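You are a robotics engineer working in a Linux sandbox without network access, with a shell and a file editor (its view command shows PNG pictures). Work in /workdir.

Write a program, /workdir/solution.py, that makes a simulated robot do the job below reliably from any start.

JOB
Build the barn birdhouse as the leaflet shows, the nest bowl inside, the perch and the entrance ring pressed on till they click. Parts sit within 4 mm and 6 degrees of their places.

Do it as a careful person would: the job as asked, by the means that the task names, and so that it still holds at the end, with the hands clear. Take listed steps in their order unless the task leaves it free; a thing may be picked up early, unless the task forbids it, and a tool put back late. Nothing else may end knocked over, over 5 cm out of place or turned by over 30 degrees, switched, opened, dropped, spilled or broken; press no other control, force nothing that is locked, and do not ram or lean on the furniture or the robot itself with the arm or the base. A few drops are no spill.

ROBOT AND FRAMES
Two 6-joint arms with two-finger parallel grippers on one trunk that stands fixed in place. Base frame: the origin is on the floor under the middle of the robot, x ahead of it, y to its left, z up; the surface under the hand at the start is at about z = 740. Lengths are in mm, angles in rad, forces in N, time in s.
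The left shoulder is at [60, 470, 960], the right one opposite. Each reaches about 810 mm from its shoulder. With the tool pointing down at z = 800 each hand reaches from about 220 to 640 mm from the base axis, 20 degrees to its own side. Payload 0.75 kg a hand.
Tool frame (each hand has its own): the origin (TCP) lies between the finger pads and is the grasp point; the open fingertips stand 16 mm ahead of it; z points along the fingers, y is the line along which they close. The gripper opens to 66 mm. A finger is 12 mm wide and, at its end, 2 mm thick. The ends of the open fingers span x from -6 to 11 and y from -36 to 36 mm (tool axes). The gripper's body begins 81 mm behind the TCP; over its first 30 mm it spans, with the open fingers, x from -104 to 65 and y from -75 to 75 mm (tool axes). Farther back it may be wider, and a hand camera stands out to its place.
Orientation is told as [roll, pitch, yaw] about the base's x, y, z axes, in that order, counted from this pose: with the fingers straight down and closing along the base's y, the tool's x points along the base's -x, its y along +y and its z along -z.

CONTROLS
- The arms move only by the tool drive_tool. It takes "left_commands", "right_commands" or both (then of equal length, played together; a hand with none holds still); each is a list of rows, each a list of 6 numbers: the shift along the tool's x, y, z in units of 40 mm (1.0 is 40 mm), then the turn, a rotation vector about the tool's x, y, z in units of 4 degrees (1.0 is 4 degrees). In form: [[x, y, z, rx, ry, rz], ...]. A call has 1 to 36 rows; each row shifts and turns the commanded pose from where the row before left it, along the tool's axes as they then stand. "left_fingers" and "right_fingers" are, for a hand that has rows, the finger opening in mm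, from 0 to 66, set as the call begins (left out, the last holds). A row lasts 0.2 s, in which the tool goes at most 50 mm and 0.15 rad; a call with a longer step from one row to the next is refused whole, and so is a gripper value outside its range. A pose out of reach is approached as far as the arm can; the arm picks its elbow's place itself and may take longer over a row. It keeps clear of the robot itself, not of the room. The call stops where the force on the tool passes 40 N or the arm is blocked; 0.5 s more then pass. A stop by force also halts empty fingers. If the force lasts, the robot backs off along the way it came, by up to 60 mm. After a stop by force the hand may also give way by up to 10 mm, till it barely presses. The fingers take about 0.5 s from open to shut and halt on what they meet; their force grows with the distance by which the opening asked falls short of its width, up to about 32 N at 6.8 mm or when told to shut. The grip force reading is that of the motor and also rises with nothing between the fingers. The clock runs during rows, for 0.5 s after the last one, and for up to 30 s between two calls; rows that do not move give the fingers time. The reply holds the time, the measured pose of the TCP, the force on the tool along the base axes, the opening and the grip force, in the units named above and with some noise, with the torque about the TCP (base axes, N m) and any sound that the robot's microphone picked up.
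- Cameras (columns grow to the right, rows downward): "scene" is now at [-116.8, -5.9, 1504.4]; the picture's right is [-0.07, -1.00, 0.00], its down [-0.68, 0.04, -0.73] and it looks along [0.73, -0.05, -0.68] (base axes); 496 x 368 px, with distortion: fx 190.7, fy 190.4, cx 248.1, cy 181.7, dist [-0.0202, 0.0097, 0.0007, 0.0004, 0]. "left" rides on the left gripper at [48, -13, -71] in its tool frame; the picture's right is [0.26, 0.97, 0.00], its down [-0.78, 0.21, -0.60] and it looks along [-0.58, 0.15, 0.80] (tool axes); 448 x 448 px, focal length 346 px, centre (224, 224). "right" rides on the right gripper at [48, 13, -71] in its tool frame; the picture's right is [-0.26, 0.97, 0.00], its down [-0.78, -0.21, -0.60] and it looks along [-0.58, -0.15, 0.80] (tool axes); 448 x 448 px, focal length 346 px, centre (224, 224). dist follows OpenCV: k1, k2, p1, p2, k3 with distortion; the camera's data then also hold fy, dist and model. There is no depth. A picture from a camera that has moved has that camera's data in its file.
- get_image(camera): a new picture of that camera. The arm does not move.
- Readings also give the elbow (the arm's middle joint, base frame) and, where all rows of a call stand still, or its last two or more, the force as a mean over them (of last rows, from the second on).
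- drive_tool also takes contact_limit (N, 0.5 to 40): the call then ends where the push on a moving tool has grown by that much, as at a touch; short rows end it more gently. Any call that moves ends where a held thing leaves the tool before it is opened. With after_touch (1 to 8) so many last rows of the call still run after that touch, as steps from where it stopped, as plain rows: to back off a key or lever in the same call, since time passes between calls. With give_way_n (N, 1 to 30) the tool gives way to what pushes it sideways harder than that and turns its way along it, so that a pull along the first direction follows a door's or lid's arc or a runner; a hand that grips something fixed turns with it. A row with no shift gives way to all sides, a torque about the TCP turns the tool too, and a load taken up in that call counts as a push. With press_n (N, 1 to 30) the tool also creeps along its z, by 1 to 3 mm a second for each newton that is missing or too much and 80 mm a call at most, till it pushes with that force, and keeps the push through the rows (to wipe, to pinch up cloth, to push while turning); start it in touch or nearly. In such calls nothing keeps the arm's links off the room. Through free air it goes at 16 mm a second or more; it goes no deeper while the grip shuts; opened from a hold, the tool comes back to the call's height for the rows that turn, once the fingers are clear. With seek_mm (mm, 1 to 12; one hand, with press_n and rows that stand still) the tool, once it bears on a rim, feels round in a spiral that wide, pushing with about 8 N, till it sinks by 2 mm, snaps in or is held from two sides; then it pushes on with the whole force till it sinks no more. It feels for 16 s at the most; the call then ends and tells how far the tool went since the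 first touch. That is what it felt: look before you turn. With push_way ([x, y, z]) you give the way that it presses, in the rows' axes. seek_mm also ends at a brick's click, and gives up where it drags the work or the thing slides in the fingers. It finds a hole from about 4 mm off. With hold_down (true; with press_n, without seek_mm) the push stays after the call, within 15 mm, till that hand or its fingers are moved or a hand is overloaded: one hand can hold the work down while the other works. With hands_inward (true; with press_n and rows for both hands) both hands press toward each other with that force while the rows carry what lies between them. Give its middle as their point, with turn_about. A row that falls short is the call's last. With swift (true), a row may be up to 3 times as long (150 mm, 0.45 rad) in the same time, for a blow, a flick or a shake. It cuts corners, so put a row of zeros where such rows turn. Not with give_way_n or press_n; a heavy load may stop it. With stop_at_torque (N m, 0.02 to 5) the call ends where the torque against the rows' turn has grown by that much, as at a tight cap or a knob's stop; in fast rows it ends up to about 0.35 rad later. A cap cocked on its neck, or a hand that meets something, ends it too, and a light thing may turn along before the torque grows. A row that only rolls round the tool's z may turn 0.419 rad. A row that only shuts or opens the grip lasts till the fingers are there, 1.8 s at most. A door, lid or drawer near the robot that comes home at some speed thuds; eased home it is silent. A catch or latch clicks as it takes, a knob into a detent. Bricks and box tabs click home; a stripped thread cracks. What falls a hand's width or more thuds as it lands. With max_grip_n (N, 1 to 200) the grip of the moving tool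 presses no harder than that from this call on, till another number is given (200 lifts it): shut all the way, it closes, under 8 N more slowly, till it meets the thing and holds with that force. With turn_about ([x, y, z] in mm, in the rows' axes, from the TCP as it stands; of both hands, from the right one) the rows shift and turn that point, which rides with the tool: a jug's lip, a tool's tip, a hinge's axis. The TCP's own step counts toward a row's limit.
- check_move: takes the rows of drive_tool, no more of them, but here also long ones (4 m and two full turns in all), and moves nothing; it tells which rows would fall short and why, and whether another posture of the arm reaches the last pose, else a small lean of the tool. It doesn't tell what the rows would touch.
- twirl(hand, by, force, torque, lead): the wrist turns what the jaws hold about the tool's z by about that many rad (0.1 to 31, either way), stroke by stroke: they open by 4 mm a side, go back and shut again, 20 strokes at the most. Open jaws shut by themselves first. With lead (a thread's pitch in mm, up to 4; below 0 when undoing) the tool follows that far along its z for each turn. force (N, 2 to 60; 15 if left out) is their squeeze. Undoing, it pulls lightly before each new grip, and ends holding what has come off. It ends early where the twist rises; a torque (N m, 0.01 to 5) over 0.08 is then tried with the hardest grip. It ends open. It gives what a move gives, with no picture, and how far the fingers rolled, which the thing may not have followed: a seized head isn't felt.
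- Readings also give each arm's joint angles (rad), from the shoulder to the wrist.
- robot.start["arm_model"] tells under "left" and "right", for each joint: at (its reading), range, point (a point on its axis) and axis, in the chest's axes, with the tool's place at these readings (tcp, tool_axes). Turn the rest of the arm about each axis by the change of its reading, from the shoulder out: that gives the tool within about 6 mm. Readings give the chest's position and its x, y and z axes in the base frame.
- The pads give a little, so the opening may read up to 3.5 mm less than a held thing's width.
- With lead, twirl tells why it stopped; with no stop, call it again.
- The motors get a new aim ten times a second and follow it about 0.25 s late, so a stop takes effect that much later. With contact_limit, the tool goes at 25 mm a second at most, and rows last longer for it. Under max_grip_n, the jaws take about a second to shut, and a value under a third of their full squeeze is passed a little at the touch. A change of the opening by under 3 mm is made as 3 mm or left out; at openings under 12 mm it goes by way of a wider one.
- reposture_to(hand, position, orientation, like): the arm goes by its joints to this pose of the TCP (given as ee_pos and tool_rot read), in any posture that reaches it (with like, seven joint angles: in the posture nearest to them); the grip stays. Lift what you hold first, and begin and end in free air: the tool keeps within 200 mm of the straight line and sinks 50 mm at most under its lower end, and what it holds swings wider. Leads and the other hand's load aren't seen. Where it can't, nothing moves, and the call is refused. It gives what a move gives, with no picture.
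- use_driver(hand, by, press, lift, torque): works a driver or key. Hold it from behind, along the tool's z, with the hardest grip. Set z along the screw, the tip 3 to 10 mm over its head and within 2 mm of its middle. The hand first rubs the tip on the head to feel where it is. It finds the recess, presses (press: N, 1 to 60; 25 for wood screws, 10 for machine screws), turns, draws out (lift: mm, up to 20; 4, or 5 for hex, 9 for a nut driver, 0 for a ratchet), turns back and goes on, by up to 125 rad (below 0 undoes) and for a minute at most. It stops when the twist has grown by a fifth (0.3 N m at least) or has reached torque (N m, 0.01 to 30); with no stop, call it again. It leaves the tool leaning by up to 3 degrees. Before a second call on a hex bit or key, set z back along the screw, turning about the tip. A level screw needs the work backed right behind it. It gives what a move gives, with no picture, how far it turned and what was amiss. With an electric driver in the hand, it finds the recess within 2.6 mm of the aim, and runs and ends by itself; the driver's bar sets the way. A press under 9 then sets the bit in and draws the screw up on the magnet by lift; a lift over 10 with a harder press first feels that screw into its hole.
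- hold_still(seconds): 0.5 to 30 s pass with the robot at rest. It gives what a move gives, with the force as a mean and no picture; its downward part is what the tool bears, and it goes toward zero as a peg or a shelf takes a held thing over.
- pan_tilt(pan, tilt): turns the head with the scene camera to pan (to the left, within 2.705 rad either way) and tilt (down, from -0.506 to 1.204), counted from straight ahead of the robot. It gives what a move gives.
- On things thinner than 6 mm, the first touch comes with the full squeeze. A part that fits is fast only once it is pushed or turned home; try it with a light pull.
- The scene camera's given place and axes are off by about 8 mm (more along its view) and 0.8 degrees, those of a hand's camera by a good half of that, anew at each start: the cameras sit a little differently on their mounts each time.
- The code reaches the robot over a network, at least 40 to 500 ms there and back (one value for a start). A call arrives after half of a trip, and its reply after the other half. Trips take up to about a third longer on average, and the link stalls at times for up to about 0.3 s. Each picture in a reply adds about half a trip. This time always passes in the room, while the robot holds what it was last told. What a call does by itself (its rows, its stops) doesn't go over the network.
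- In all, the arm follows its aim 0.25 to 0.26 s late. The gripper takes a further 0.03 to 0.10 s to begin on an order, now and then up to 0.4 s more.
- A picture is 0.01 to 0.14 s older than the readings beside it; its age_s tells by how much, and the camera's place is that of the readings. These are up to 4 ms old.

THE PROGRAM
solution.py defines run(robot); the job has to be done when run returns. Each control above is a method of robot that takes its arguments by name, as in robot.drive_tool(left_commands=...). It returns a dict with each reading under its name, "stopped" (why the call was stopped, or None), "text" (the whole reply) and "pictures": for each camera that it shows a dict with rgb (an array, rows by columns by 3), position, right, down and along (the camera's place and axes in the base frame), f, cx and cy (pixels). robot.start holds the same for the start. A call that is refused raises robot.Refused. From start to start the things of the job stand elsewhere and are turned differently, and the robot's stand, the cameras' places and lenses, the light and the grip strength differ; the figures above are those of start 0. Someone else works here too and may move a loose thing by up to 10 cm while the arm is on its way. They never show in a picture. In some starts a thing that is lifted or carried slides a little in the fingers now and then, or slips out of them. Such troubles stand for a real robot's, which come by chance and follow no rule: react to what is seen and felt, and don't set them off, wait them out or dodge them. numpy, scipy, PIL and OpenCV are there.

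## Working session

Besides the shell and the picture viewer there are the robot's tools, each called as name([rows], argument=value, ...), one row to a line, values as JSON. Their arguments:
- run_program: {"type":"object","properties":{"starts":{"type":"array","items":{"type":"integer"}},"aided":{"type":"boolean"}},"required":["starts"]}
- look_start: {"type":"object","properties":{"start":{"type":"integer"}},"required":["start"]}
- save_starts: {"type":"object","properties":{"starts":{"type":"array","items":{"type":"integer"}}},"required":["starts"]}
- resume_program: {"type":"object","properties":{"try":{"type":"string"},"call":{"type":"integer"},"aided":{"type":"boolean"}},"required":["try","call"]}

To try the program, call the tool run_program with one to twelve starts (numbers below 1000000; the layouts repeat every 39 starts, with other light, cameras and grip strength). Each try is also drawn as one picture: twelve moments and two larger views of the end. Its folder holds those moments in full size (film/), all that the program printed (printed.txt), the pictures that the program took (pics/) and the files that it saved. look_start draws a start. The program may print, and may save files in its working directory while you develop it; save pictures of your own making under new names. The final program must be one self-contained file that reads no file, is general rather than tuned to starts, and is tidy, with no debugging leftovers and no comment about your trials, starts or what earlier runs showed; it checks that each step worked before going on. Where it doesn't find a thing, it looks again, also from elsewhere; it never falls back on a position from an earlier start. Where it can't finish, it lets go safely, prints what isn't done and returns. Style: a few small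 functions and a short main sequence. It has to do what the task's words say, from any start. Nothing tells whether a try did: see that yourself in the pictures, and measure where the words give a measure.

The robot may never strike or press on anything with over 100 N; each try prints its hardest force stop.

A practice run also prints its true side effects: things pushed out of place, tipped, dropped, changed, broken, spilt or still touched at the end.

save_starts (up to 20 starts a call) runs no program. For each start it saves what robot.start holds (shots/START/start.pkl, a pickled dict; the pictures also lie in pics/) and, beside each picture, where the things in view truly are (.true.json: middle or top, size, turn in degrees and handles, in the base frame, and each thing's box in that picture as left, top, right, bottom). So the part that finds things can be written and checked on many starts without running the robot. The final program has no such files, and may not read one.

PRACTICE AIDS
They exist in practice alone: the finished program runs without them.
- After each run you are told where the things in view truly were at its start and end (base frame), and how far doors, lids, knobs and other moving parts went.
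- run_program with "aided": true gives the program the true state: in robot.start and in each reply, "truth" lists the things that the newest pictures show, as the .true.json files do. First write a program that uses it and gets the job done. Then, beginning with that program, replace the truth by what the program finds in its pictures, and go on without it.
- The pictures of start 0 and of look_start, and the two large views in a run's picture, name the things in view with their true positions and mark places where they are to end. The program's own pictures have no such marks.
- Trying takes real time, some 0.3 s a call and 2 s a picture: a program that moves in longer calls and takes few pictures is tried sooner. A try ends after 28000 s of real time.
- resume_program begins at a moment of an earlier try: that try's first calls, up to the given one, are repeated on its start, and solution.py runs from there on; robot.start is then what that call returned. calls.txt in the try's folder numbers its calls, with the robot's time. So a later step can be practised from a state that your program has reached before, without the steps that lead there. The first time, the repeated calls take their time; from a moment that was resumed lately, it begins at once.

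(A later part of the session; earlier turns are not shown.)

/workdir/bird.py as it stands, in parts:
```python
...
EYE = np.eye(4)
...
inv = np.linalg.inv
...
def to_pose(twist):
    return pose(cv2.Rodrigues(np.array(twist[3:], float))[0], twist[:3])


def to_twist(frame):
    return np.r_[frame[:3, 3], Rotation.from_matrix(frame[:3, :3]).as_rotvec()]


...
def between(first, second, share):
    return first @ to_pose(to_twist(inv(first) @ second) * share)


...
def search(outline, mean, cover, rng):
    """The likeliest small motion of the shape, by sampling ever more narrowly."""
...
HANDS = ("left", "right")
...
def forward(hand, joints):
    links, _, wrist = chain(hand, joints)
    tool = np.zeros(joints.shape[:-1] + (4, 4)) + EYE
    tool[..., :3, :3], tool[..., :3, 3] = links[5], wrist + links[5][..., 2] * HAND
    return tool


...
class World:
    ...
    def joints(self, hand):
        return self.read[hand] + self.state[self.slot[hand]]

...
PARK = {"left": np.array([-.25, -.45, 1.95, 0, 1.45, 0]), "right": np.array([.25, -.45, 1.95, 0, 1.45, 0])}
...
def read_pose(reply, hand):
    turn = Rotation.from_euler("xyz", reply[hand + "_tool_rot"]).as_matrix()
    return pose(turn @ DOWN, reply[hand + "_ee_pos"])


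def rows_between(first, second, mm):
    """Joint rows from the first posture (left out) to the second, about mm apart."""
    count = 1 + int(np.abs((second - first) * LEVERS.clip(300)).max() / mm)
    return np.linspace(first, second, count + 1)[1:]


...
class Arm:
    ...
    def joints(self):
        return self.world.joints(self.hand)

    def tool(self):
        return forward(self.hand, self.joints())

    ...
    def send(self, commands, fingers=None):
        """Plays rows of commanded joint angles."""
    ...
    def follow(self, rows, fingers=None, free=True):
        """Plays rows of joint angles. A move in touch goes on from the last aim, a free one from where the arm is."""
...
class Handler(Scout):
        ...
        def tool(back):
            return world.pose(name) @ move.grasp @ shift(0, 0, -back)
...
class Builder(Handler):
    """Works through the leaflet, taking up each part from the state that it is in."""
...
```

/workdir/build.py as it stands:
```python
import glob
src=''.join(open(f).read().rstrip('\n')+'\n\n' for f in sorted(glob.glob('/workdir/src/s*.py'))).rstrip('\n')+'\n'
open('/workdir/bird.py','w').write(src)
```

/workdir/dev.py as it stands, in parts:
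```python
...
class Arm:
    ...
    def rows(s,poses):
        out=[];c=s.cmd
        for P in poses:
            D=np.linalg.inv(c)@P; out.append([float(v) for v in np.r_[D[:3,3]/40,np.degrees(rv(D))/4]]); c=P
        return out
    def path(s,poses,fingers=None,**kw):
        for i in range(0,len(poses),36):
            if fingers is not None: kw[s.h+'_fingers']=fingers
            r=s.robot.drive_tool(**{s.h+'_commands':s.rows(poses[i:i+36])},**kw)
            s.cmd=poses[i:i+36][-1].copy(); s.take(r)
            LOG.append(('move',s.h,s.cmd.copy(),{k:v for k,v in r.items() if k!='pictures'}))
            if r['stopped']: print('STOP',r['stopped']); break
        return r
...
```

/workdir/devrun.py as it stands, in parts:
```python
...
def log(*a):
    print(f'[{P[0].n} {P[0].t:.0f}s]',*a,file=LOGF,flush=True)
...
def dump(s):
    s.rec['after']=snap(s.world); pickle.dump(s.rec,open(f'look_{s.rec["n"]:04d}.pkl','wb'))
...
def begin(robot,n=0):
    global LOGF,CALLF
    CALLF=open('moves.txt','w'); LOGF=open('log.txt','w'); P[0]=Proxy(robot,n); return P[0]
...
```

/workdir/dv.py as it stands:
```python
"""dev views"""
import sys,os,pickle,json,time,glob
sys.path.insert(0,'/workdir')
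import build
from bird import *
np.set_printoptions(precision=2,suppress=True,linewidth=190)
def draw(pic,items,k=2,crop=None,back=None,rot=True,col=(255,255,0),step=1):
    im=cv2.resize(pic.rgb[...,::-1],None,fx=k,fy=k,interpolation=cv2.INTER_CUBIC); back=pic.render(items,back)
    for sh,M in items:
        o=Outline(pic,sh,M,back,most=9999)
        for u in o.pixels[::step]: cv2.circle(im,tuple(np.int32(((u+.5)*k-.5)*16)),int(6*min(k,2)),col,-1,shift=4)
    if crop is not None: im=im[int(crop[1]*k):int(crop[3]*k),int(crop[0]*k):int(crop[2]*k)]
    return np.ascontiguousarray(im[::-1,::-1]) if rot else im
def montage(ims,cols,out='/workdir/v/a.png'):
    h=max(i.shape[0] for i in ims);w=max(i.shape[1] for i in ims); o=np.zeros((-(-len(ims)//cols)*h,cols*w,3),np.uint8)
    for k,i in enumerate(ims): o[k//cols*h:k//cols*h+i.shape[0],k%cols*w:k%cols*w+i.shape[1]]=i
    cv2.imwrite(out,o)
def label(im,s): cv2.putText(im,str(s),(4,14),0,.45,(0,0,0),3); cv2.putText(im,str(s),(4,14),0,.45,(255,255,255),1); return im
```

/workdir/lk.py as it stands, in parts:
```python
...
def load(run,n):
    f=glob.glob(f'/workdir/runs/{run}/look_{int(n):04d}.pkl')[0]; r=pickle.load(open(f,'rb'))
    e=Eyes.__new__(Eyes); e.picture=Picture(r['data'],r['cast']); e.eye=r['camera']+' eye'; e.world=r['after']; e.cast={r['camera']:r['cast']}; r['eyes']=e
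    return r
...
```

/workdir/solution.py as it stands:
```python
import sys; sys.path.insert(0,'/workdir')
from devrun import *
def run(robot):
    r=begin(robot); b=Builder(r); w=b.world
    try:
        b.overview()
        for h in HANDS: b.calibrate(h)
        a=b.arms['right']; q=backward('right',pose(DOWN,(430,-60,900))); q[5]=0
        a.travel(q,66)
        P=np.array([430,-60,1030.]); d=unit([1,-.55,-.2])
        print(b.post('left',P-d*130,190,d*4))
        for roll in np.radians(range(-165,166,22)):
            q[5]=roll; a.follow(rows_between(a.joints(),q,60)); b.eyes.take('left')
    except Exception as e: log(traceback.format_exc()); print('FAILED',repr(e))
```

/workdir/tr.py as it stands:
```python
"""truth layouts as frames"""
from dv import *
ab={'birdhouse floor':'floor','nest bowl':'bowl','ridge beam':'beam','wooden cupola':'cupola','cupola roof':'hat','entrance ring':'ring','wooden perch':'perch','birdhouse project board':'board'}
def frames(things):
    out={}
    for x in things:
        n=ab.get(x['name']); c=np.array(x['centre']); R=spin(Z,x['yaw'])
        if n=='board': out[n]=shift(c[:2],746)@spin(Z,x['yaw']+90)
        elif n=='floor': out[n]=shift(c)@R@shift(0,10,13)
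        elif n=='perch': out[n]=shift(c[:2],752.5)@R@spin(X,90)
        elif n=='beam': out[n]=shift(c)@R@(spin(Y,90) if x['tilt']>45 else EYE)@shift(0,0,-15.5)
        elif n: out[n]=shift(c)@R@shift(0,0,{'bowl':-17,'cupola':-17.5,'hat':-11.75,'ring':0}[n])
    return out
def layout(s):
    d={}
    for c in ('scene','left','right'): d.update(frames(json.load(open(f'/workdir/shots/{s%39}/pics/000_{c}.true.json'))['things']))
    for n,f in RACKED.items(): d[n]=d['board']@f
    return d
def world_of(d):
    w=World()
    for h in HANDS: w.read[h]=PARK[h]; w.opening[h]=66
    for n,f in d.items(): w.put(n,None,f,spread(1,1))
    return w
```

```bash
cd /workdir && cat > pushes.py <<'EOF'
"""pushes.py run... : hover -> slide -> sight triples"""
import sys,re
for run in sys.argv[1:]:
    L=[l for l in open(f'runs/{run}/log.txt') if re.search(r'\] (hover|slide|sight|gripped|TROUBLE)',l)]
    name=''; out=[]
    def v(l): return [float(x) for x in re.search(r'\[([-\d. ]+)\] -?\d',l).group(1).split()]
    for i,l in enumerate(L):
        if 'gripped' in l:
            if out: print(run[4:],name,' '.join(out))
            name=re.search(r'gripped ([a-z ]+)',l).group(1); out=[]
        if 'slide' in l and i+1<len(L) and 'sight' in L[i+1]:
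            s=v(L[i+1]); sunk=L[i+1].split()[-1]
            if 'hover' in L[i-1]: h=v(L[i-1]); out.append(f'| H({h[0]:.1f},{h[1]:.1f})>({s[0]:.1f},{s[1]:.1f}){sunk}')
            else: out.append(f'{sunk}')
    if out: print(run[4:],name,' '.join(out)[:200])
EOF
python pushes.py 020_start0 020_start33 020_start16 020_start2; cat v/plan_a.txt v/plan_b.txt | tail -n +7
```

```text
start0 bowl  | H(2.1,2.1)>(3.4,3.2)-1.9 2.8 12.3 12.4 12.5
start0 far wall  | H(-0.2,-0.5)>(1.6,-0.8)0.1 2.6 11.4
start0 near wall  | H(0.3,0.1)>(2.4,-0.6)-0.8 -0.4 -0.9 | H(-0.7,0.0)>(-0.1,0.8)4.6 12.1
start0 flower gable  | H(0.2,-0.2)>(0.9,0.2)1.5 2.0 13.5
start0 front gable  | H(-0.2,0.1)>(-0.3,0.1)3.2 11.9
start0 perch  | H(0.2,0.0)>(0.1,1.8)2.7 7.0
start0 ring  | H(-0.7,2.0)>(0.6,0.1)3.6
start0 beam  | H(0.3,1.6)>(1.1,-0.1)-0.6 1.3 2.6 10.3
start0 first panel  | H(-0.6,-0.1)>(-1.5,0.3)-0.2 -0.3 -0.3 | H(0.3,-0.1)>(-0.1,0.7)-0.8 -1.8 -1.4 | H(0.2,-0.4)>(-0.1,0.1)-1.5 -1.8 -1.7 | H(-0.7,-0.4)>(0.5,-0.8)-1.6 -1.9 -1.9 | H(0.0,-0.1)>(0.7,-0.6)-0.8 -1.4 -1.8 | H
start33 bowl  | H(0.4,-0.3)>(-0.3,-0.7)3.7 12.5
start33 far wall  | H(0.8,0.6)>(2.2,-1.3)-0.7 1.5 8.9 11.3
start33 near wall  | H(-0.3,-0.3)>(0.6,0.3)3.1 12.1
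start33 flower gable  | H(0.1,-0.3)>(1.1,-0.1)0.9 5.4 12.7
start33 front gable  | H(-0.4,-0.8)>(0.6,0.4)4.4 12.2
start33 perch  | H(0.3,0.1)>(0.7,-1.5)-0.5 -0.5 5.6
start33 ring  | H(0.5,2.4)>(0.6,0.4)3.6
start33 beam  | H(-0.2,-0.1)>(0.1,-1.4)-0.2 3.2 10.5
start33 first panel  | H(0.2,-0.0)>(-0.7,0.2)-0.8 2.3 9.2 9.3 9.0 8.7
start33 second panel  | H(-0.3,-0.1)>(11.5,4.2)-1.6 -2.1 -2.9 | H(0.2,0.1)>(2.4,0.4)-1.2 -1.8 2.3 10.1
start33 cupola  | H(0.2,0.2)>(0.3,0.0)3.3 10.0
start33 hat  | H(0.0,-0.1)>(0.1,-0.5)1.6 5.8
start33 vane  | H(0.7,-1.0)>(-0.1,0.4)4.7 8.9 11.8
start16 bowl  | H(1.0,0.2)>(-0.1,0.8)3.0 12.4
start16 far wall  | H(-0.1,0.0)>(0.2,0.1)1.0 4.8 12.8
start16 near wall  | H(0.3,0.0)>(-1.0,0.3)4.3 12.6
start16 flower gable  | H(-0.4,-0.0)>(0.9,0.1)0.4 3.9 12.3
start2 bowl  | H(-0.1,-0.3)>(-0.0,-0.5)2.7 12.7
start2 far wall  | H(0.1,-0.0)>(-0.6,-0.7)-0.4 0.8 0.7 | H(-0.1,0.3)>(1.1,-2.0)-2.2 -1.2 -0.4 | H(-0.2,0.2)>(0.1,-0.1)0.3 0.2 -0.4 | H(1.8,-1.4)>(-0.1,-0.5)0.3 3.4 11.6
start2 near wall  | H(0.4,-0.6)>(-0.3,2.2)3.6 12.2
start2 flower gable  | H(-1.1,-0.2)>(-1.4,0.6)1.8 13.0
6 [hat -38 11r (302,-127,0)] 4s
7 [hat -37 10l (420,130,-90)] bowl 4r front 2l [perch 10r (580,-395,-60)] secon 4r 9s
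8 [hat -19 11l (382,148,120)] front 0l!!! perch 4r secon 3r 5s
9 [beam -38 10l (440,155,60)] [hat -20 11l (360,130,0)] front -8l!!! secon 1r 5s
10 front 2l secon 4r 2s
11 bowl 3r flowe 4l secon 4r 1s
12 [bowl -65 11r (417,-146,-170)] [hat -33 12r (377,-196,-30)] [floor 7r (397,4,90)] front 4l secon 4r 8s
13 [beam -48 11l (390,155,60)] [hat -13 12l (310,130,180)] [perch 11r (450,-420,-0)] 11s
14 [floor 5r (420,55,-90)] flowe 4l [beam 3l (380,255,180)] [beam 6l (380,255,180)] secon 4r 23s
15 [beam -39 11l (420,130,90)] front -4l!!! [perch 10r (580,-445,-60)] secon 2r 6s
16 !!!the bowl is out of reach 1s
17 [hat -49 11l (310,130,-90)] 3s
20 flowe 4l secon 4r 3s
21 [beam 3 11l (400,205,-150)] [bowl -52 10r (420,-145,20)] [hat -26 11l (360,130,180)] front -8l!!! [perch 11r (520,-495,-120)] [beam 10l (420,205,-120)] secon 1r 17s
22 [beam -42 11l (420,155,60)] front -4l!!! secon 2r 5s
23 [floor 6l (420,5,-90)] flowe 4l secon 4r 11s
24 [bowl -21 11r (370,-145,-140)] 5s
25 front 2l secon 4r 1s
26 perch 2r 4s
27 [ring -28 11r (380,-220,150)] front 2l secon 4r 3s
28 [hat -48 11l (332,150,-61)] [perch 12r (342,-425,-151)] 14s
29 [beam -38 10l (440,155,60)] front -8l!!! secon 1r 3s
30 [beam -38 11l (390,155,60)] 3s
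31 [hat -67 10l (460,130,90)] front 2l secon 4r 5s
32 [beam -12 12l (480,148,-119)] flowe -17r!!! front -17l!!! first 3r secon -17l!!! vane 4r 3s
33 [bowl -7 12r (350,-145,10)] 5s
34 [beam -34 10l (370,155,-120)] [perch 12r (450,-470,60)] 10s
35 front 2l secon 4r 3s
36 [beam -30 10r (560,-150,-90)] [hat -37 10r (360,-125,-90)] flowe -5l!!! front -17l!!! first 3r secon -10r!!! vane 4r 5s
37 [beam -11 11l (390,155,60)] [hat -45 11l (310,130,-90)] 5s
38 [hat -14 11l (380,130,90)] front -4l!!! secon 2r 3s
```

```bash
cd /workdir && head -c 1800 tune.py; echo ------; for r in runs/01[0-4]*; do echo $r $(head -c 200 $r/solution.py | tr '\n' ' ' | cut -c1-10); done; cat runs/013*/solution.py | head -40; python - <<'EOF'
import re,glob,numpy as np
A=[[] for _ in range(9)]
for f in glob.glob('/workdir/runs/020_*/log.txt'):
    k=0
    for l in open(f):
        if 'settle' in l:
            v=[float(x) for x in re.search(r'settle \[(.*)\]',l).group(1).split()]
            if np.abs(v).max()<5: A[k].append(v)
            k+=1
        else: k=0
for k,a in enumerate(A):
    if a: print(k,len(a),np.mean(a,0).round(2),np.std(a,0).round(2))
EOF
```

```text
from lk import *
from tr import layout
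def gather(runs,name,cov,truth=True,most=14,mincount=60):
    out=[]
    for run in runs:
        T=layout(int(run.split('start')[1]))
        for f in sorted(glob.glob(f'runs/{run}/look_*.pkl'))[1:]:
            r=load(run,f[-8:-4]); e=r['eyes']; w=e.world
            if truth: w.put(name,None,w.pose('floor')@inv(T['floor'])@T[name],cov)
            elif name not in w.parent: continue
            else: w.loosen(name,cov)
            if not e.in_view(name): continue
            back=e.backdrop(name); t=e.fit(name,back)
            if t.count>mincount and t.fill>.4: out.append((r,back,t.frame,t.quality))
    return out[:most]
def tune(data,make,p,cov,steps=(1,.4)):
    def val(p):
        sh=make(**p); return np.mean([Fit(r['eyes'].picture,sh,F,cov,b).quality for r,b,F,_ in data])
    best=val(p); print(best)
    for st in steps:
        for k in p:
            for d in (st,-st):
                while True:
                    q=dict(p); q[k]+=d; v=val(q)
                    if v>best+.002: best,p=v,q
                    else: break
        print(round(best,3),{k:round(v,2) for k,v in p.items()})
    return p
------
runs/010_start0 import sys
runs/010_start21 import sys
runs/010_start3 import sys
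runs/010_start5 import sys
runs/011_start10 import sys
runs/011_start2 import sys
runs/012_start10 import sys
runs/012_start2 import sys
runs/013_start2 import sys
runs/014_start2 import sys
import sys; sys.path.insert(0,'/workdir')
from devrun import *
def run(robot):
    r=begin(robot); b=Builder(r); rng=np.random.default_rng(1); out=[]
    for a in b.arms.values(): a.follow(rows_between(a.joints(),PARK[a.hand],38))
    for h,q in (('left',[-.95,.6,1.3,.3,.9,-.8]),('right',[.95,.5,1.5,-.6,1.2,.5])):
        a=b.arms[h]; a.follow(rows_between(a.joints(),np.array(q),38)); L=np.array([[-3,-21,-9,-3,-4,-4],[3,15,5,3,4,4]])/1000
        for mode in (0,1):
            for k in range(30):
                q0=a.joints(); d=rng.uniform(.2,2.5,6)*rng.choice([-1,1],6)/LEVERS.clip(150)
                c=q0+d+np.where(d>0,L[1],L[0]); mid=q0+L.mean(0)
                jump=c.copy(); jump[1]=mid[1]
                a.send([c] if mode==0 else [jump,c,c])
                q1=a.joints(); q2=q1
                if k%10==9: a.note(r.hold_still(seconds=3)); q2=a.joints()
                out.append((h,mode,q0,d,c,q1,q2))
        a.follow(rows_between(a.joints(),PARK[h],38))
    pickle.dump(out,open('log.pkl','wb'))
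0 130 [-0.13 -0.23 -0.25] [1.26 1.21 1.51]
1 96 [ 0.04 -0.2   0.35] [1.16 1.09 1.53]
2 66 [-0.09 -0.19  0.25] [1.   0.81 1.34]
3 42 [-0.09 -0.1   0.13] [0.81 0.64 1.19]
4 26 [-0.04 -0.3   0.21] [0.69 0.59 0.85]
5 23 [ 0.05 -0.13  0.23] [0.64 0.56 0.95]
6 20 [-0.19 -0.06  0.02] [0.73 0.63 1.03]
7 18 [-0.08  0.26 -0.14] [0.86 0.6  1.28]
```

```bash
cd /workdir && cat > solution.py <<'EOF'
import sys; sys.path.insert(0,'/workdir')
from devrun import *
def run(robot):
    r=begin(robot); b=Builder(r); out=[]
    for a in b.arms.values(): a.follow(rows_between(a.joints(),PARK[a.hand],38))
    for h,q in (('left',[-.95,.45,1.4,.3,.9,-.8]),('right',[.95,.4,1.5,-.6,1.2,.5])):
        a=b.arms[h]; q=np.array(q); a.follow(rows_between(a.joints(),q,38))
        def go(tag,rows): a.send(rows); out.append((h,tag,np.array(rows)[-1],a.joints()))
        s=np.array([1,1,-1,1,1,1.]); c=q+s*.05
        go('edge',list(np.linspace(q,c,8)))
        for k in range(6): go('zero1',[c])
        for k in range(2): go('zero20',[c]*20)
        for k in range(30): c=c+s*.0004; go('step1',[c])
        for k in range(15): rows=list(np.linspace(c,c+s*.004,11)[1:]); c=rows[-1]; go('step10',rows)
        for k in range(15): c=c+s*.004; go('big1',[c])
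        for k in range(15): c=c+s*.004; go('big1z',[c,c,c])
        a.follow(rows_between(a.joints(),PARK[h],38))
    pickle.dump(out,open('log.pkl','wb'))
EOF
cat v/plan_a.txt v/plan_b.txt | grep -E '^(18|19) '
```

```text
18 [beam -8 11l (388,145,60)] [perch 5r (448,-430,-0)] 19s
19 [beam -27 11l (430,205,0)] [perch 12r (490,-445,-120)] 6s
```

run_program(starts=[0])

```text
start 0: the program ran to its end; ended at 276 s after 174 calls; force stops 0; side effects: none; picture: runs/022_start0/film.png
truly, at the start (base frame, mm): birdhouse floor middle [460.0, -33.0, 759.0], turned -103.0 degrees; nest bowl middle [372.0, -174.0, 763.0], turned 97.0 degrees; front gable middle [575.0, 160.0, 820.0], turned -90.0 degrees; flower gable middle [580.0, 305.0, 820.0], turned -90.0 degrees; window wall middle [480.0, 302.0, 804.0], turned -90.0 degrees; roof panel middle [580.0, -275.0, 783.0], turned -170.0 degrees; window wall middle [480.0, 158.0, 804.0], turned -90.0 degrees; roof panel middle [510.0, -275.0, 783.0], turned -170.0 degrees; ridge beam middle [334.0, 244.0, 765.0], turned -87.0 degrees; wooden cupola middle [340.0, 365.0, 763.0], turned -139.0 degrees; cupola roof middle [284.0, 101.0, 758.0], turned 177.0 degrees; rooster vane middle [425.0, -222.0, 772.0], turned -90.0 degrees; entrance ring middle [313.0, -350.0, 752.0], turned 109.0 degrees; wooden perch middle [385.0, -387.0, 752.0], turned -8.0 degrees; birdhouse project board middle [450.0, -20.0, 749.0], turned -90.0 degrees
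truly, at the end (base frame, mm): birdhouse floor middle [460.0, -33.0, 759.0], turned -103.0 degrees; nest bowl middle [372.0, -174.0, 763.0], turned 97.0 degrees; front gable middle [575.0, 160.0, 820.0], turned -90.0 degrees; flower gable middle [580.0, 305.0, 820.0], turned -90.0 degrees; window wall middle [480.0, 302.0, 804.0], turned -90.0 degrees; roof panel middle [580.0, -275.0, 783.0], turned -170.0 degrees; window wall middle [480.0, 158.0, 804.0], turned -90.0 degrees; roof panel middle [510.0, -275.0, 783.0], turned -170.0 degrees; ridge beam middle [334.0, 244.0, 765.0], turned -87.0 degrees; wooden cupola middle [340.0, 365.0, 763.0], turned -139.0 degrees; cupola roof middle [284.0, 101.0, 758.0], turned 177.0 degrees; rooster vane middle [425.0, -222.0, 772.0], turned -90.0 degrees; entrance ring middle [313.0, -350.0, 752.0], turned 109.0 degrees; wooden perch middle [385.0, -387.0, 752.0], turned -8.0 degrees
```

```bash
cd /workdir && cat > an22.py <<'EOF'
from dv import *
np.set_printoptions(precision=1,suppress=True,linewidth=190)
out=pickle.load(open('runs/022_start0/log.pkl','rb'))
for h in HANDS:
    o=[x for x in out if x[0]==h]
    if h=='left':
        for i,(_,tag,c,q) in enumerate(o[:39]): print(tag,(c-q)*1000,(q-o[max(i-1,0)][3])*1000)
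    for tag in ('step1','step10','big1','big1z'):
        D=np.array([(c-q)*1000 for _,t,c,q in o if t==tag][2:]); print(h,tag,D.mean(0),D.std(0))
        q=[x for x in o if x[1]==tag][2:]; m=D.mean(0)/1000
        E=np.array([to_twist(inv(forward(h,c-m))@forward(h,qq)) for _,_,c,qq in q]); print('     cart',(E.std(0)*[1,1,1,1e3,1e3,1e3]).round(2).tolist())
EOF
python an22.py
```

```text
edge [ 1.2  6.7 -8.   2.7  3.1  0.9] [0. 0. 0. 0. 0. 0.]
zero1 [ 1.   6.5 -7.7  2.8  3.1  0.7] [ 0.2  0.2 -0.3 -0.1  0.   0.2]
zero1 [ 1.   6.5 -7.7  2.8  3.1  0.7] [0. 0. 0. 0. 0. 0.]
zero1 [ 1.   6.5 -7.7  2.8  3.1  0.7] [0. 0. 0. 0. 0. 0.]
zero1 [ 1.   6.5 -7.7  2.8  3.1  0.7] [0. 0. 0. 0. 0. 0.]
zero1 [ 1.   6.5 -7.7  2.8  3.1  0.7] [0. 0. 0. 0. 0. 0.]
zero1 [ 1.   6.5 -7.7  2.8  3.1  0.7] [0. 0. 0. 0. 0. 0.]
zero20 [ 1.   6.5 -7.7  2.8  3.1  0.7] [0. 0. 0. 0. 0. 0.]
zero20 [ 1.   6.5 -7.7  2.8  3.1  0.7] [0. 0. 0. 0. 0. 0.]
step1 [ 1.4  6.9 -8.1  3.2  3.5  1.1] [0. 0. 0. 0. 0. 0.]
step1 [ 1.8  7.3 -8.5  3.6  3.9  1.5] [0. 0. 0. 0. 0. 0.]
step1 [ 2.2  7.7 -8.9  4.   4.3  1.9] [0. 0. 0. 0. 0. 0.]
step1 [ 0.6  7.9 -7.9  3.6  2.9  0.6] [ 2.   0.2 -1.4  0.8  1.8  1.7]
step1 [ 0.4  8.5 -8.5 -0.6  0.  -0.5] [ 0.6 -0.2  0.2  4.6  3.3  1.5]
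step1 [ 0.2  7.8 -6.7 -2.3 -3.5 -2.4] [ 0.6  1.1 -2.2  2.1  3.9  2.3]
step1 [ 0.6  8.2 -7.1 -1.9 -3.1 -2. ] [0. 0. 0. 0. 0. 0.]
step1 [ 1.2  6.1 -6.2 -1.9 -1.7 -0.9] [-0.2  2.5 -1.3  0.3 -1.  -0.7]
step1 [ 1.6  6.5 -6.6 -1.5 -1.3 -0.5] [0. 0. 0. 0. 0. 0.]
step1 [ 2.   6.9 -7.  -1.1 -0.9 -0.1] [0. 0. 0. 0. 0. 0.]
step1 [ 2.4  7.3 -7.4 -0.7 -0.5  0.3] [0. 0. 0. 0. 0. 0.]
step1 [ 2.8  7.7 -7.8 -0.3 -0.1  0.7] [0. 0. 0. 0. 0. 0.]
step1 [ 3.2  8.1 -8.2  0.1  0.3  1.1] [0. 0. 0. 0. 0. 0.]
step1 [ 2.4  8.2 -8.   0.3  0.3  2.4] [ 1.2  0.4 -0.5  0.3  0.5 -0.9]
step1 [ 2.1  7.7 -7.2  1.   0.5  1.8] [ 0.7  0.8 -1.2 -0.4  0.1  1. ]
step1 [ 2.2  8.1 -7.9  1.5  1.3  2. ] [ 0.3  0.   0.3 -0.  -0.4  0.2]
step1 [ 2.6  8.5 -8.3  1.9  1.7  2.4] [0. 0. 0. 0. 0. 0.]
step1 [ 3.   8.9 -8.7  2.3  2.1  2.8] [0. 0. 0. 0. 0. 0.]
step1 [ 2.4  9.7 -9.8  0.9  2.8  4.3] [ 1.  -0.4  0.7  1.8 -0.3 -1.1]
step1 [  2.5   5.4  -2.6   0.8 -11.    0.8] [ 0.3  4.7 -7.5  0.5 14.1  3.9]
step1 [ 3.   6.2 -4.  -1.7 -9.3  1.4] [-0.1 -0.4  1.   2.9 -1.3 -0.2]
step1 [ 3.4  6.6 -4.4 -1.3 -8.9  1.8] [0. 0. 0. 0. 0. 0.]
step1 [ 3.8  7.  -4.8 -0.9 -8.5  2.2] [0. 0. 0. 0. 0. 0.]
step1 [ 4.2  7.4 -5.2 -0.5 -8.1  2.6] [0. 0. 0. 0. 0. 0.]
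step1 [ 4.3  7.9 -5.7 -0.  -7.5  2.7] [ 0.3 -0.   0.1 -0.1 -0.1  0.3]
step1 [ 4.7  8.3 -6.1  0.4 -7.1  3.1] [0. 0. 0. 0. 0. 0.]
step1 [ 5.1  9.8 -8.1 -2.  -4.1  3.7] [-0.1 -1.1  1.6  2.8 -2.7 -0.2]
step1 [ 5.5 10.2 -8.5 -1.6 -3.7  4.1] [0. 0. 0. 0. 0. 0.]
step1 [ 5.9 10.6 -8.9 -1.2 -3.3  4.5] [0. 0. 0. 0. 0. 0.]
step1 [ 5.8 10.  -7.6 -1.2 -5.5  6.2] [ 0.5  1.  -1.8  0.4  2.6 -1.3]
left step1 [ 2.9  8.  -7.1 -0.1 -2.6  1.7] [1.6 1.3 1.6 1.6 4.2 1.9]
     cart [0.43, 0.61, 0.54, 2.83, 1.89, 1.68]
left step10 [ 11.   11.1   0.4   2.8 -20.2   0.1] [2.5 2.5 3.1 2.4 4.3 3.3]
     cart [0.45, 0.74, 1.44, 2.31, 1.28, 1.66]
left big1 [ 14.3  12.1   0.5   6.  -22.7   4.3] [1.4 1.5 2.5 2.1 3.1 3.3]
     cart [0.37, 0.46, 0.53, 1.42, 2.47, 2.23]
left big1z [ 12.1  12.8  -0.6   8.6 -20.3   0.5] [1.2 2.4 4.2 2.  3.4 3.9]
     cart [0.59, 0.35, 0.51, 1.86, 2.1, 1.65]
right step1 [ 4.  13.  -7.2 -1.2  7.6  5.2] [1.4 0.7 1.6 2.6 3.3 0.9]
     cart [0.42, 0.51, 0.55, 1.59, 2.37, 1.77]
right step10 [15.7 13.8 -8.6  1.2 14.5 12.6] [3.  4.9 8.4 3.3 5.9 2.3]
     cart [0.85, 1.77, 0.9, 2.61, 2.9, 2.06]
right big1 [ 18.8  26.1 -31.6   6.4  27.9   8.3] [1.6 1.6 2.9 1.8 3.3 1.9]
     cart [0.28, 0.54, 0.62, 1.25, 2.43, 1.89]
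right big1z [ 17.2  25.  -31.7  10.3  25.7   8.2] [1.1 1.4 2.1 1.6 2.6 1.9]
     cart [0.34, 0.31, 0.42, 1.11, 2.37, 2.1]
```

```bash
cd /workdir && cat > an22.py <<'EOF'
from dv import *
np.set_printoptions(precision=1,suppress=True,linewidth=190)
out=pickle.load(open('runs/022_start0/log.pkl','rb'))
for h in HANDS:
    o=[x for x in out if x[0]==h]; lag=o[8][2]-o[8][3]; K=np.array([1,1,1,1e3,1e3,1e3])
    print(h,'row',(to_twist(inv(forward(h,o[9][2]))@forward(h,o[10][2]))*K).round(3).tolist())
    for i,(_,tag,c,q) in enumerate(o):
        if i>8 and (i%3==0): print(tag,to_twist(inv(forward(h,c-lag))@forward(h,q))*K)
EOF
python an22.py; sed -n 12,16p runs/022_start0/calls.txt | cut -c1-400
```

```text
left row [-0.123, 0.218, 0.139, -0.689, 0.086, 0.275]
step1 [ 0.1 -0.2 -0.1  0.7 -0.1 -0.3]
step1 [-0.2  0.2 -0.5  0.8 -0.3 -1.1]
step1 [-0.3  1.5 -0.8 -6.1  0.1  4.4]
step1 [ 0.   0.5 -0.5 -4.  -0.1  3.6]
step1 [ 0.4 -0.2 -0.9 -1.9 -0.4  2.7]
step1 [ 0.1 -0.1 -0.8 -0.8 -0.6  0.1]
step1 [ 0.2  0.  -1.1 -0.1 -1.8 -1.6]
step1 [ 0.6  0.6 -1.1 -7.9  3.6  2.3]
step1 [ 0.9  0.1 -1.5 -5.8  3.4  1.5]
step1 [ 0.9 -0.4 -2.  -3.9 -0.   2.3]
step10 [ 0.4  0.7 -2.2 -9.3  1.6  2. ]
step10 [ 1.  -1.  -4.1 -7.4  7.3  5.6]
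step10 [ 1.6 -1.9 -4.5 -4.9  4.7  6.1]
step10 [ 1.4 -1.9 -5.7 -7.   6.2  8.3]
step10 [ 1.1 -2.6 -8.2 -1.7  4.1  4.7]
big1 [ 1.6 -3.4 -6.7 -3.3  5.8  0.3]
big1 [ 2.  -3.5 -6.4 -0.9  6.2  0.5]
big1 [ 2.2 -3.4 -7.7 -2.4  7.2  4.2]
big1 [ 2.5 -3.  -6.1 -5.8 13.3 -1.7]
big1 [ 2.2 -4.  -7.4 -3.7  5.2 -2.5]
big1z [ 1.9 -3.  -5.5 -0.2 10.8  4.9]
big1z [ 2.3 -2.6 -6.5 -0.7  8.   0.5]
big1z [ 1.5 -2.1 -7.4  2.3  4.6  3.1]
big1z [ 0.8 -2.2 -6.1  0.3 10.5  4.6]
big1z [ 0.8 -2.5 -8.  -1.2  5.2 -1.7]
right row [0.032, 0.24, -0.032, -0.2, 0.36, 0.179]
step1 [-0.  -0.2  0.   0.2 -0.4 -0.2]
step1 [-0.1 -1.   0.   0.8 -1.4 -0.7]
step1 [ 0.5  0.  -0.4 -5.   2.4  3.9]
step1 [ 0.1 -0.6 -0.2 -4.   3.1  4.7]
step1 [-0.3 -0.7  0.5 -3.4  1.1  4.6]
step1 [-0.5 -0.9  0.4 -4.6  0.4  4.9]
step1 [-0.7 -1.   1.  -2.8 -0.2  5.2]
step1 [-0.6 -0.7  1.  -3.6 -2.2  3. ]
step1 [-0.7 -1.3  1.1 -3.  -3.3  2.4]
step1 [-0.8 -1.5  1.  -2.  -3.5  3.7]
step10 [-0.5 -1.9  1.7 -0.2  3.2  3.6]
step10 [-3.  -2.9  2.1 -4.6 -3.9  6.5]
step10 [-2.9 -4.1  2.4 -4.6 -0.9  3.4]
step10 [-2.4 -6.2  3.2 -1.1 -4.8  2.7]
step10 [-2.6 -7.6  3.7  1.4 -6.1  3.2]
big1 [ -1.2  -7.8   4.   -4.  -10.4   7.4]
big1 [ 0.2 -8.3  6.  -2.5 -5.   9.5]
big1 [-0.4 -7.8  4.5 -4.  -2.2  8.8]
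big1 [-0.7 -7.4  4.1 -1.8 -8.3  5.7]
big1 [-1.  -7.6  4.2 -2.2 -7.   4.9]
big1z [-1.6 -7.6  4.7 -1.5 -1.5  6.9]
big1z [-1.5 -8.2  5.2  0.5 -5.5  9.9]
big1z [-2.1 -8.2  4.7  0.4 -5.4  5. ]
big1z [-1.2 -7.5  3.8  0.6 -5.9  6.8]
big1z [-1.7 -8.2  4.4  2.1 -8.   5.3]
12 28.2 s drive_tool
13 29.2 s drive_tool
14 30.2 s drive_tool
15 31.2 s drive_tool
16 32.3 s drive_tool
```

```bash
cd /workdir && cat > an22.py <<'EOF'
from dv import *
np.set_printoptions(precision=2,suppress=True,linewidth=190)
out=pickle.load(open('runs/022_start0/log.pkl','rb'))
for h in HANDS:
    o=[x for x in out if x[0]==h]; lag=o[8][2]-o[8][3]; K=np.array([1,1,1,1e3,1e3,1e3])
    acc=np.zeros(3); acc2=np.zeros(3); prev=o[8][2]
    for i,(_,tag,c,q) in enumerate(o):
        if i<=8: continue
        n=10 if tag=='step10' else 1
        T=forward(h,np.linspace(prev,c,n+1)); prev=c
        st=np.diff(T[:,:3,3],axis=0); acc+=(st.round(1)-st).sum(0)
        for a,b in zip(T,T[1:]):
            t=to_twist(inv(a)@b)[:3]/40; acc2+=a[:3,:3]@(t.round(3)-t)*40
        if i%4==0: print(tag,'step',st[0],'obs',forward(h,q)[:3,3]-forward(h,c-lag)[:3,3],'base.1',acc,'row.001',acc2)
EOF
python an22.py
```

```text
step1 step [ 0.23  0.16 -0.06] obs [-0.01  0.16  0.54] base.1 [-0.11  0.16 -0.15] row.001 [-0.06 -0.06  0.06]
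step1 step [ 0.23  0.16 -0.06] obs [0.37 0.82 0.29] base.1 [-0.23  0.31 -0.31] row.001 [-0.12 -0.12  0.12]
step1 step [ 0.23  0.16 -0.06] obs [-0.54  0.18  0.53] base.1 [-0.34  0.47 -0.47] row.001 [-0.19 -0.18  0.18]
step1 step [ 0.23  0.16 -0.06] obs [-0.45  0.04  0.67] base.1 [-0.45  0.62 -0.62] row.001 [-0.25 -0.24  0.25]
step1 step [ 0.23  0.16 -0.06] obs [-0.66  0.99  0.52] base.1 [-0.56  0.77 -0.78] row.001 [-0.3  -0.31  0.31]
step1 step [ 0.23  0.16 -0.06] obs [-1.27  0.54  0.86] base.1 [-0.67  0.91 -0.93] row.001 [-0.33 -0.38  0.31]
step1 step [ 0.23  0.16 -0.06] obs [-1.78  0.09  1.4 ] base.1 [-0.78  1.05 -1.09] row.001 [-0.31 -0.46  0.23]
step10 step [ 0.23  0.17 -0.06] obs [-2.45  0.06  1.52] base.1 [-1.35  1.8  -1.96] row.001 [-0.02 -0.29 -0.09]
step10 step [ 0.22  0.17 -0.06] obs [-3.59 -1.13  3.7 ] base.1 [-2.28  2.96 -3.57] row.001 [ 0.72  0.28 -0.49]
step10 step [ 0.22  0.18 -0.06] obs [-4.29 -1.26  4.24] base.1 [-3.08  3.89 -5.22] row.001 [ 1.58  0.71 -0.67]
step10 step [ 0.22  0.18 -0.06] obs [-5.25 -2.52  5.25] base.1 [-3.74  4.58 -6.9 ] row.001 [ 2.13  1.19 -0.86]
big1 step [ 2.11  1.91 -0.57] obs [-5.36 -3.31  4.61] base.1 [-3.94  4.74 -7.42] row.001 [ 2.06  1.38 -0.96]
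big1 step [ 2.07  1.96 -0.56] obs [-6.31 -3.03  5.24] base.1 [-3.88  4.69 -7.59] row.001 [ 2.06  1.37 -1.  ]
big1 step [ 2.03  2.01 -0.55] obs [-6.09 -3.06  4.23] base.1 [-3.95  4.71 -7.59] row.001 [ 2.04  1.33 -1.  ]
big1 step [ 1.98  2.07 -0.54] obs [-5.69 -3.71  4.87] base.1 [-3.95  4.72 -7.43] row.001 [ 2.01  1.27 -0.99]
big1z step [ 1.93  2.12 -0.52] obs [-5.52 -2.56  4.08] base.1 [-3.96  4.73 -7.32] row.001 [ 1.98  1.2  -0.99]
big1z step [ 1.89  2.17 -0.51] obs [-5.05 -3.21  4.24] base.1 [-3.97  4.73 -7.25] row.001 [ 1.96  1.15 -1.02]
big1z step [ 1.84  2.21 -0.5 ] obs [-4.38 -2.85  4.66] base.1 [-3.99  4.75 -7.22] row.001 [ 1.95  1.11 -1.03]
step1 step [-0.16  0.17 -0.09] obs [ 0.62 -0.68  0.44] base.1 [-0.18  0.13 -0.05] row.001 [-0.04 -0.01  0.02]
step1 step [-0.16  0.17 -0.09] obs [-0.37 -0.35  0.29] base.1 [-0.36  0.25 -0.11] row.001 [-0.07 -0.02  0.04]
step1 step [-0.16  0.17 -0.09] obs [ 0.45 -1.02 -0.27] base.1 [-0.53  0.38 -0.16] row.001 [-0.1  -0.03  0.06]
step1 step [-0.16  0.17 -0.09] obs [ 0.97 -0.49  0.18] base.1 [-0.71  0.51 -0.22] row.001 [-0.13 -0.04  0.09]
step1 step [-0.16  0.17 -0.09] obs [ 1.6  -0.77 -0.18] base.1 [-0.88  0.64 -0.27] row.001 [-0.16 -0.05  0.11]
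step1 step [-0.16  0.17 -0.09] obs [ 1.52 -0.64 -0.33] base.1 [-1.05  0.77 -0.32] row.001 [-0.18 -0.05  0.14]
step1 step [-0.16  0.17 -0.09] obs [ 1.75 -0.91  0.01] base.1 [-1.22  0.9  -0.38] row.001 [-0.2  -0.05  0.16]
step10 step [-0.16  0.17 -0.09] obs [ 2.85 -1.37  0.4 ] base.1 [-2.1   1.65 -0.67] row.001 [-0.28 -0.03  0.33]
step10 step [-0.17  0.16 -0.09] obs [ 5.47 -1.14  0.45] base.1 [-3.54  3.1  -1.21] row.001 [-0.23  0.15  0.7 ]
step10 step [-0.17  0.16 -0.09] obs [ 6.09 -4.09  0.19] base.1 [-4.78  4.66 -1.75] row.001 [0.06 0.53 1.17]
step10 step [-0.18  0.16 -0.09] obs [ 6.02 -5.12  0.53] base.1 [-5.81  6.35 -2.3 ] row.001 [-0.24  0.49  1.55]
big1 step [-1.81  1.53 -0.86] obs [ 6.26 -7.52 -1.15] base.1 [-6.04  6.67 -2.55] row.001 [-0.38  0.42  1.65]
big1 step [-1.86  1.5  -0.86] obs [ 5.59 -6.99 -0.83] base.1 [-5.97  6.63 -2.71] row.001 [-0.39  0.44  1.7 ]
big1 step [-1.91  1.46 -0.85] obs [ 6.11 -6.61 -0.72] base.1 [-6.01  6.73 -2.89] row.001 [-0.41  0.45  1.64]
big1 step [-1.95  1.42 -0.85] obs [ 6.72 -7.18 -0.82] base.1 [-5.97  6.68 -3.08] row.001 [-0.4   0.43  1.66]
big1z step [-2.    1.38 -0.85] obs [ 6.6  -7.09 -1.45] base.1 [-6.05  6.69 -2.89] row.001 [-0.39  0.43  1.67]
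big1z step [-2.04  1.34 -0.84] obs [ 6.87 -6.74 -0.19] base.1 [-5.96  6.77 -2.72] row.001 [-0.42  0.44  1.67]
big1z step [-2.08  1.3  -0.84] obs [ 7.   -6.83 -1.05] base.1 [-6.1   6.71 -2.57] row.001 [-0.4   0.44  1.68]
```

```bash
cd /workdir && cat > solution.py <<'EOF'
import sys; sys.path.insert(0,'/workdir')
from devrun import *
def run(robot):
    r=begin(robot); b=Builder(r); K=np.array([1,1,1,1e3,1e3,1e3])
    for a in b.arms.values(): a.follow(rows_between(a.joints(),PARK[a.hand],38))
    h='left'; a=b.arms[h]; q=np.array([-.95,.3,1.5,.3,.9,-.8]); a.follow(rows_between(a.joints(),q,38))
    def d(rows): return r.drive_tool(left_commands=[list(map(float,x)) for x in rows])
    T0=a.tool()
    def probe(tag):
        o=[]
        for k in range(2):
            x=d([[.3,.3,-.5,0,0,0],[0]*6,[0]*6,[-.15,-.15,.25,0,0,0],[-.15,-.15,.25,0,0,0],[0]*6]); o.append(to_twist(inv(T0)@read_pose(x,h))*K)
        print(tag,o[0].round(1),o[1].round(1)); return x
    print(probe('start')['text']); probe('again')
    for s in (.1,.2,.3,.5,.8,1.2):
        d([[0,s/40,0,0,0,0]]*36); d([[0,-s*36/40/2,0,0,0,0]]*2); probe(f'rows {s}')
    for s in (.3,.8):
        for k in range(15): d([[0,s/40,0,0,0,0]])
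        d([[0,-s*15/40,0,0,0,0]]); probe(f'calls {s}')
    for k in range(15): d([[0,.1,0,0,0,0]]*2); d([[0,-.1,0,0,0,0]]*2)
    probe('big calls')
    d([[0,0,0,0,0,0]]*36); probe('zeros')
    d([[0,0,0,.02,0,0]]*36); d([[0,0,0,-.72,0,0]]); probe('turns')
    print(r.check_move(left_commands=[[0,0,0,0,0,0]])['text'])
EOF
```

```text
(no output)
```

run_program(starts=[0])

```text
start 0: the program crashed; ended at 203 s after 107 calls; force stops 0; side effects: none; picture: runs/023_start0/film.png
truly, at the start (base frame, mm): birdhouse floor middle [460.0, -33.0, 759.0], turned -103.0 degrees; nest bowl middle [372.0, -174.0, 763.0], turned 97.0 degrees; front gable middle [575.0, 160.0, 820.0], turned -90.0 degrees; flower gable middle [580.0, 305.0, 820.0], turned -90.0 degrees; window wall middle [480.0, 302.0, 804.0], turned -90.0 degrees; roof panel middle [580.0, -275.0, 783.0], turned -170.0 degrees; window wall middle [480.0, 158.0, 804.0], turned -90.0 degrees; roof panel middle [510.0, -275.0, 783.0], turned -170.0 degrees; ridge beam middle [334.0, 244.0, 765.0], turned -87.0 degrees; wooden cupola middle [340.0, 365.0, 763.0], turned -139.0 degrees; cupola roof middle [284.0, 101.0, 758.0], turned 177.0 degrees; rooster vane middle [425.0, -222.0, 772.0], turned -90.0 degrees; entrance ring middle [313.0, -350.0, 752.0], turned 109.0 degrees; wooden perch middle [385.0, -387.0, 752.0], turned -8.0 degrees; birdhouse project board middle [450.0, -20.0, 749.0], turned -90.0 degrees
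truly, at the end (base frame, mm): birdhouse floor middle [460.0, -33.0, 759.0], turned -103.0 degrees; nest bowl middle [372.0, -174.0, 763.0], turned 97.0 degrees; front gable middle [575.0, 160.0, 820.0], turned -90.0 degrees; flower gable middle [580.0, 305.0, 820.0], turned -90.0 degrees; window wall middle [480.0, 302.0, 804.0], turned -90.0 degrees; roof panel middle [580.0, -275.0, 783.0], turned -170.0 degrees; window wall middle [480.0, 158.0, 804.0], turned -90.0 degrees; roof panel middle [510.0, -275.0, 783.0], turned -170.0 degrees; ridge beam middle [334.0, 244.0, 765.0], turned -87.0 degrees; wooden cupola middle [340.0, 365.0, 763.0], turned -139.0 degrees; cupola roof middle [284.0, 101.0, 758.0], turned 177.0 degrees; rooster vane middle [425.0, -222.0, 772.0], turned -90.0 degrees; entrance ring middle [313.0, -350.0, 752.0], turned 109.0 degrees; wooden perch middle [385.0, -387.0, 752.0], turned -8.0 degrees; birdhouse project board middle [450.0, -20.0, 749.0], turned -90.0 degrees; birdhouse leaflet middle [745.0, -21.0, 873.0], turned -88.0 degrees
.   2.  -0.   0. ] [ 2.  -3.   0.5  0.4  0.2  2.6]
time: 13.8
left_ee_pos: [368.1, 112.0, 1003.0]
left_tool_rot: [-0.083, -0.492, -0.265]
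left_ft_force: [-4.8, 7.1, -1.1]
left_moment: [0.16, 0.16, 0.04]
left_gripper_width: 66.0
left_gripper_force: 0.0
left_joint angles: [0.96, 0.122, 0.0, 1.689, -0.304, 0.911, 0.81]
left_elbow: [115.0, 392.0, 1250.2]
right_ee_pos: [256.4, -419.0, 1061.5]
right_tool_rot: [0.019, -0.199, 0.242]
right_ft_force: [4.4, 2.1, 4.4]
right_moment: [-0.09, 0.26, -0.03]
right_gripper_width: 66.0
right_gripper_force: 0.1
right_joint angles: [0.234, -0.656, 0.0, 2.15, 0.021, 1.45, -0.012]
right_elbow: [-72.1, -501.0, 1234.0]
left joints allow a turn about the tool's z of: [3.84, -2.269]
chest position: [0.0, 0.0, 959.8]
chest axes: [[1.0, 0.0, 0.0], [0.0, 1.0, 0.0], [0.0, 0.0, 1.0]]
head pan, tilt: [-0.065, 0.754]
again [ 1.6 -1.8  0.9  2.  -0.   0. ] [ 0.8 -0.9  1.3  0.5  0.1  0.9]
rows 0.1 [ 0.6 -0.6  0.2  0.9  0.1  1.8] [ 1.8 -0.5  1.5  1.4  0.2  2.6]
rows 0.2 [ 1.1 -0.4 -0.   1.9  0.3  3.5] [ 1.2 -1.4  1.   1.9  0.3  3.5]
rows 0.3 [ 0.6 -1.8 -0.2  1.4 -1.8  2.8] [ 0.5 -2.4  0.8  1.5  0.1  0.9]
rows 0.5 [ 1.2 -2.7  0.5  2.4  0.4  4.4] [ 2.3 -2.  -0.3  1.4  0.2  2.6]
rows 0.8 [ 2.  -0.3 -0.1  1.4  0.2  2.6] [ 0.1 -0.8 -0.1 -0.  -2.   0.2]
rows 1.2 [ 1.3 -1.3  0.8  1.4  0.2  2.6] [ 1.8 -1.7  2.1  1.4  0.2  2.6]
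calls 0.3 [ 2.2 -0.6  1.   0.4  0.2  2.6] [ 1.8 -0.2  0.1 -0.1  0.1  1.8]
calls 0.8 [ 1.4 -0.9  1.3  1.4  0.2  2.6] [ 1.7 -1.1  2.1  0.9  0.1  1.8]
big calls [ 2.  -2.3  1.8  2.4  0.2  2.6] [ 1.5 -0.9 -0.5  2.  -0.   0. ]
zeros [ 0.9 -1.7 -0.3  2.  -0.   0. ] [ 0.6 -2.6 -0.   2.5  0.1  0.9]
turns [ 1.9 -0.9  0.5  3.3 -1.5  6.3] [ 1.9 -0.3  0.7  3.3 -1.5  6.3]
Traceback (most recent call last):
  File "solution.py", line 24, in run
    print(r.check_move(left_commands=[[0,0,0,0,0,0]])['text'])
          ~~~~~~~~~~~~^^^^^^^^^^^^^^^^^^^^^^^^^^^^^^^
  File "/workdir/devrun.py", line 16, in call
    print(s.n,f'{s.t:.1f}',k,h,len(kw.get(h+'_commands',[])),np.round(r[h+'_ee_pos'],1),'F',np.round(r[h+'_ft_force'],0),'w',r[h+'_gripper_width'],'q',np.round(backward(h,read_pose(r,h)),3).tolist(),file=CALLF,flush=True)
                                                                      ~^^^^^^^^^^^^^
KeyError: 'left_ee_pos'
```

```bash
cd /workdir && cat > solution.py <<'EOF'
import sys; sys.path.insert(0,'/workdir')
from devrun import *
def run(robot):
    r=begin(robot); b=Builder(r); K=np.array([1,1,1,1e3,1e3,1e3]); U=np.repeat([1/40,45/np.pi],3)
    for a in b.arms.values(): a.follow(rows_between(a.joints(),PARK[a.hand],38))
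    h='left'; a=b.arms[h]; q=np.array([-.9,.5,1.35,.35,.95,-.75]); a.follow(rows_between(a.joints(),q,38))
    def d(rows): return r.drive_tool(left_commands=[list(map(float,x)) for x in rows])
    T0=a.tool(); Z6=[0]*6
    def probe(tag,n=2,last=[[-.15,-.15,.25,0,0,0]]*2):
        o=[]
        for k in range(n):
            x=d([-np.sum(last,0),Z6,Z6,*last,Z6]); o.append(to_twist(inv(T0)@read_pose(x,h))*K)
        print(tag,np.mean(o,0).round(1),np.std(o,0).round(2),file=open('out.txt','a'))
    probe('start')
    for tag,v in (('both',[-.123,.218,.139,-.689,.086,.275]),('shift',[-.123,.218,.139,0,0,0]),('turn',[0,0,0,-.689,.086,.275])):
        v=np.array(v)/K; M=EYE
        for k in range(15):
            x=d([v*U]*10); M=M@np.linalg.matrix_power(to_pose(v),10)
        print(tag,'far',(to_twist(inv(T0@M)@read_pose(x,h))*K).round(1),file=open('out.txt','a'))
        P=[between(M,EYE,k/4) for k in range(5)]; d([to_twist(inv(p)@n)*U for p,n in zip(P,P[1:])]); probe(tag)
    w=np.array([-.15,-.15,.25,0,0,0])
    probe('13mm',10); probe('3mm',10,[w*1.5]+[w/4]*2); probe('1mm',10,[w*1.6]+[w/12.5]*5); probe('.3mm',10,[w*1.7]+[w/40]*12)
    probe('1mm+pause',10,[w*1.6,Z6,Z6,Z6]+[w/12.5]*5+[Z6]*3)
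    w=np.array([-.15,-.15,.25,.1,.1,.1]); probe('3mm turn',10,[w*1.5]+[w/4]*2)
EOF
```

```text
(no output)
```

run_program(starts=[0])

```text
start 0: the program ran to its end; ended at 332 s after 119 calls; force stops 0; side effects: none; picture: runs/024_start0/film.png
truly, at the start (base frame, mm): birdhouse floor middle [460.0, -33.0, 759.0], turned -103.0 degrees; nest bowl middle [372.0, -174.0, 763.0], turned 97.0 degrees; front gable middle [575.0, 160.0, 820.0], turned -90.0 degrees; flower gable middle [580.0, 305.0, 820.0], turned -90.0 degrees; window wall middle [480.0, 302.0, 804.0], turned -90.0 degrees; roof panel middle [580.0, -275.0, 783.0], turned -170.0 degrees; window wall middle [480.0, 158.0, 804.0], turned -90.0 degrees; roof panel middle [510.0, -275.0, 783.0], turned -170.0 degrees; ridge beam middle [334.0, 244.0, 765.0], turned -87.0 degrees; wooden cupola middle [340.0, 365.0, 763.0], turned -139.0 degrees; cupola roof middle [284.0, 101.0, 758.0], turned 177.0 degrees; rooster vane middle [425.0, -222.0, 772.0], turned -90.0 degrees; entrance ring middle [313.0, -350.0, 752.0], turned 109.0 degrees; wooden perch middle [385.0, -387.0, 752.0], turned -8.0 degrees; birdhouse project board middle [450.0, -20.0, 749.0], turned -90.0 degrees
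truly, at the end (base frame, mm): birdhouse floor middle [460.0, -33.0, 759.0], turned -103.0 degrees; nest bowl middle [372.0, -174.0, 763.0], turned 97.0 degrees; front gable middle [575.0, 160.0, 820.0], turned -90.0 degrees; flower gable middle [580.0, 305.0, 820.0], turned -90.0 degrees; window wall middle [480.0, 302.0, 804.0], turned -90.0 degrees; roof panel middle [580.0, -275.0, 783.0], turned -170.0 degrees; window wall middle [480.0, 158.0, 804.0], turned -90.0 degrees; roof panel middle [510.0, -275.0, 783.0], turned -170.0 degrees; ridge beam middle [334.0, 244.0, 765.0], turned -87.0 degrees; wooden cupola middle [340.0, 365.0, 763.0], turned -139.0 degrees; cupola roof middle [284.0, 101.0, 758.0], turned 177.0 degrees; rooster vane middle [425.0, -222.0, 772.0], turned -90.0 degrees; entrance ring middle [313.0, -350.0, 752.0], turned 109.0 degrees; wooden perch middle [385.0, -387.0, 752.0], turned -8.0 degrees; birdhouse project board middle [450.0, -20.0, 749.0], turned -90.0 degrees; birdhouse leaflet middle [745.0, -21.0, 873.0], turned -88.0 degrees
```

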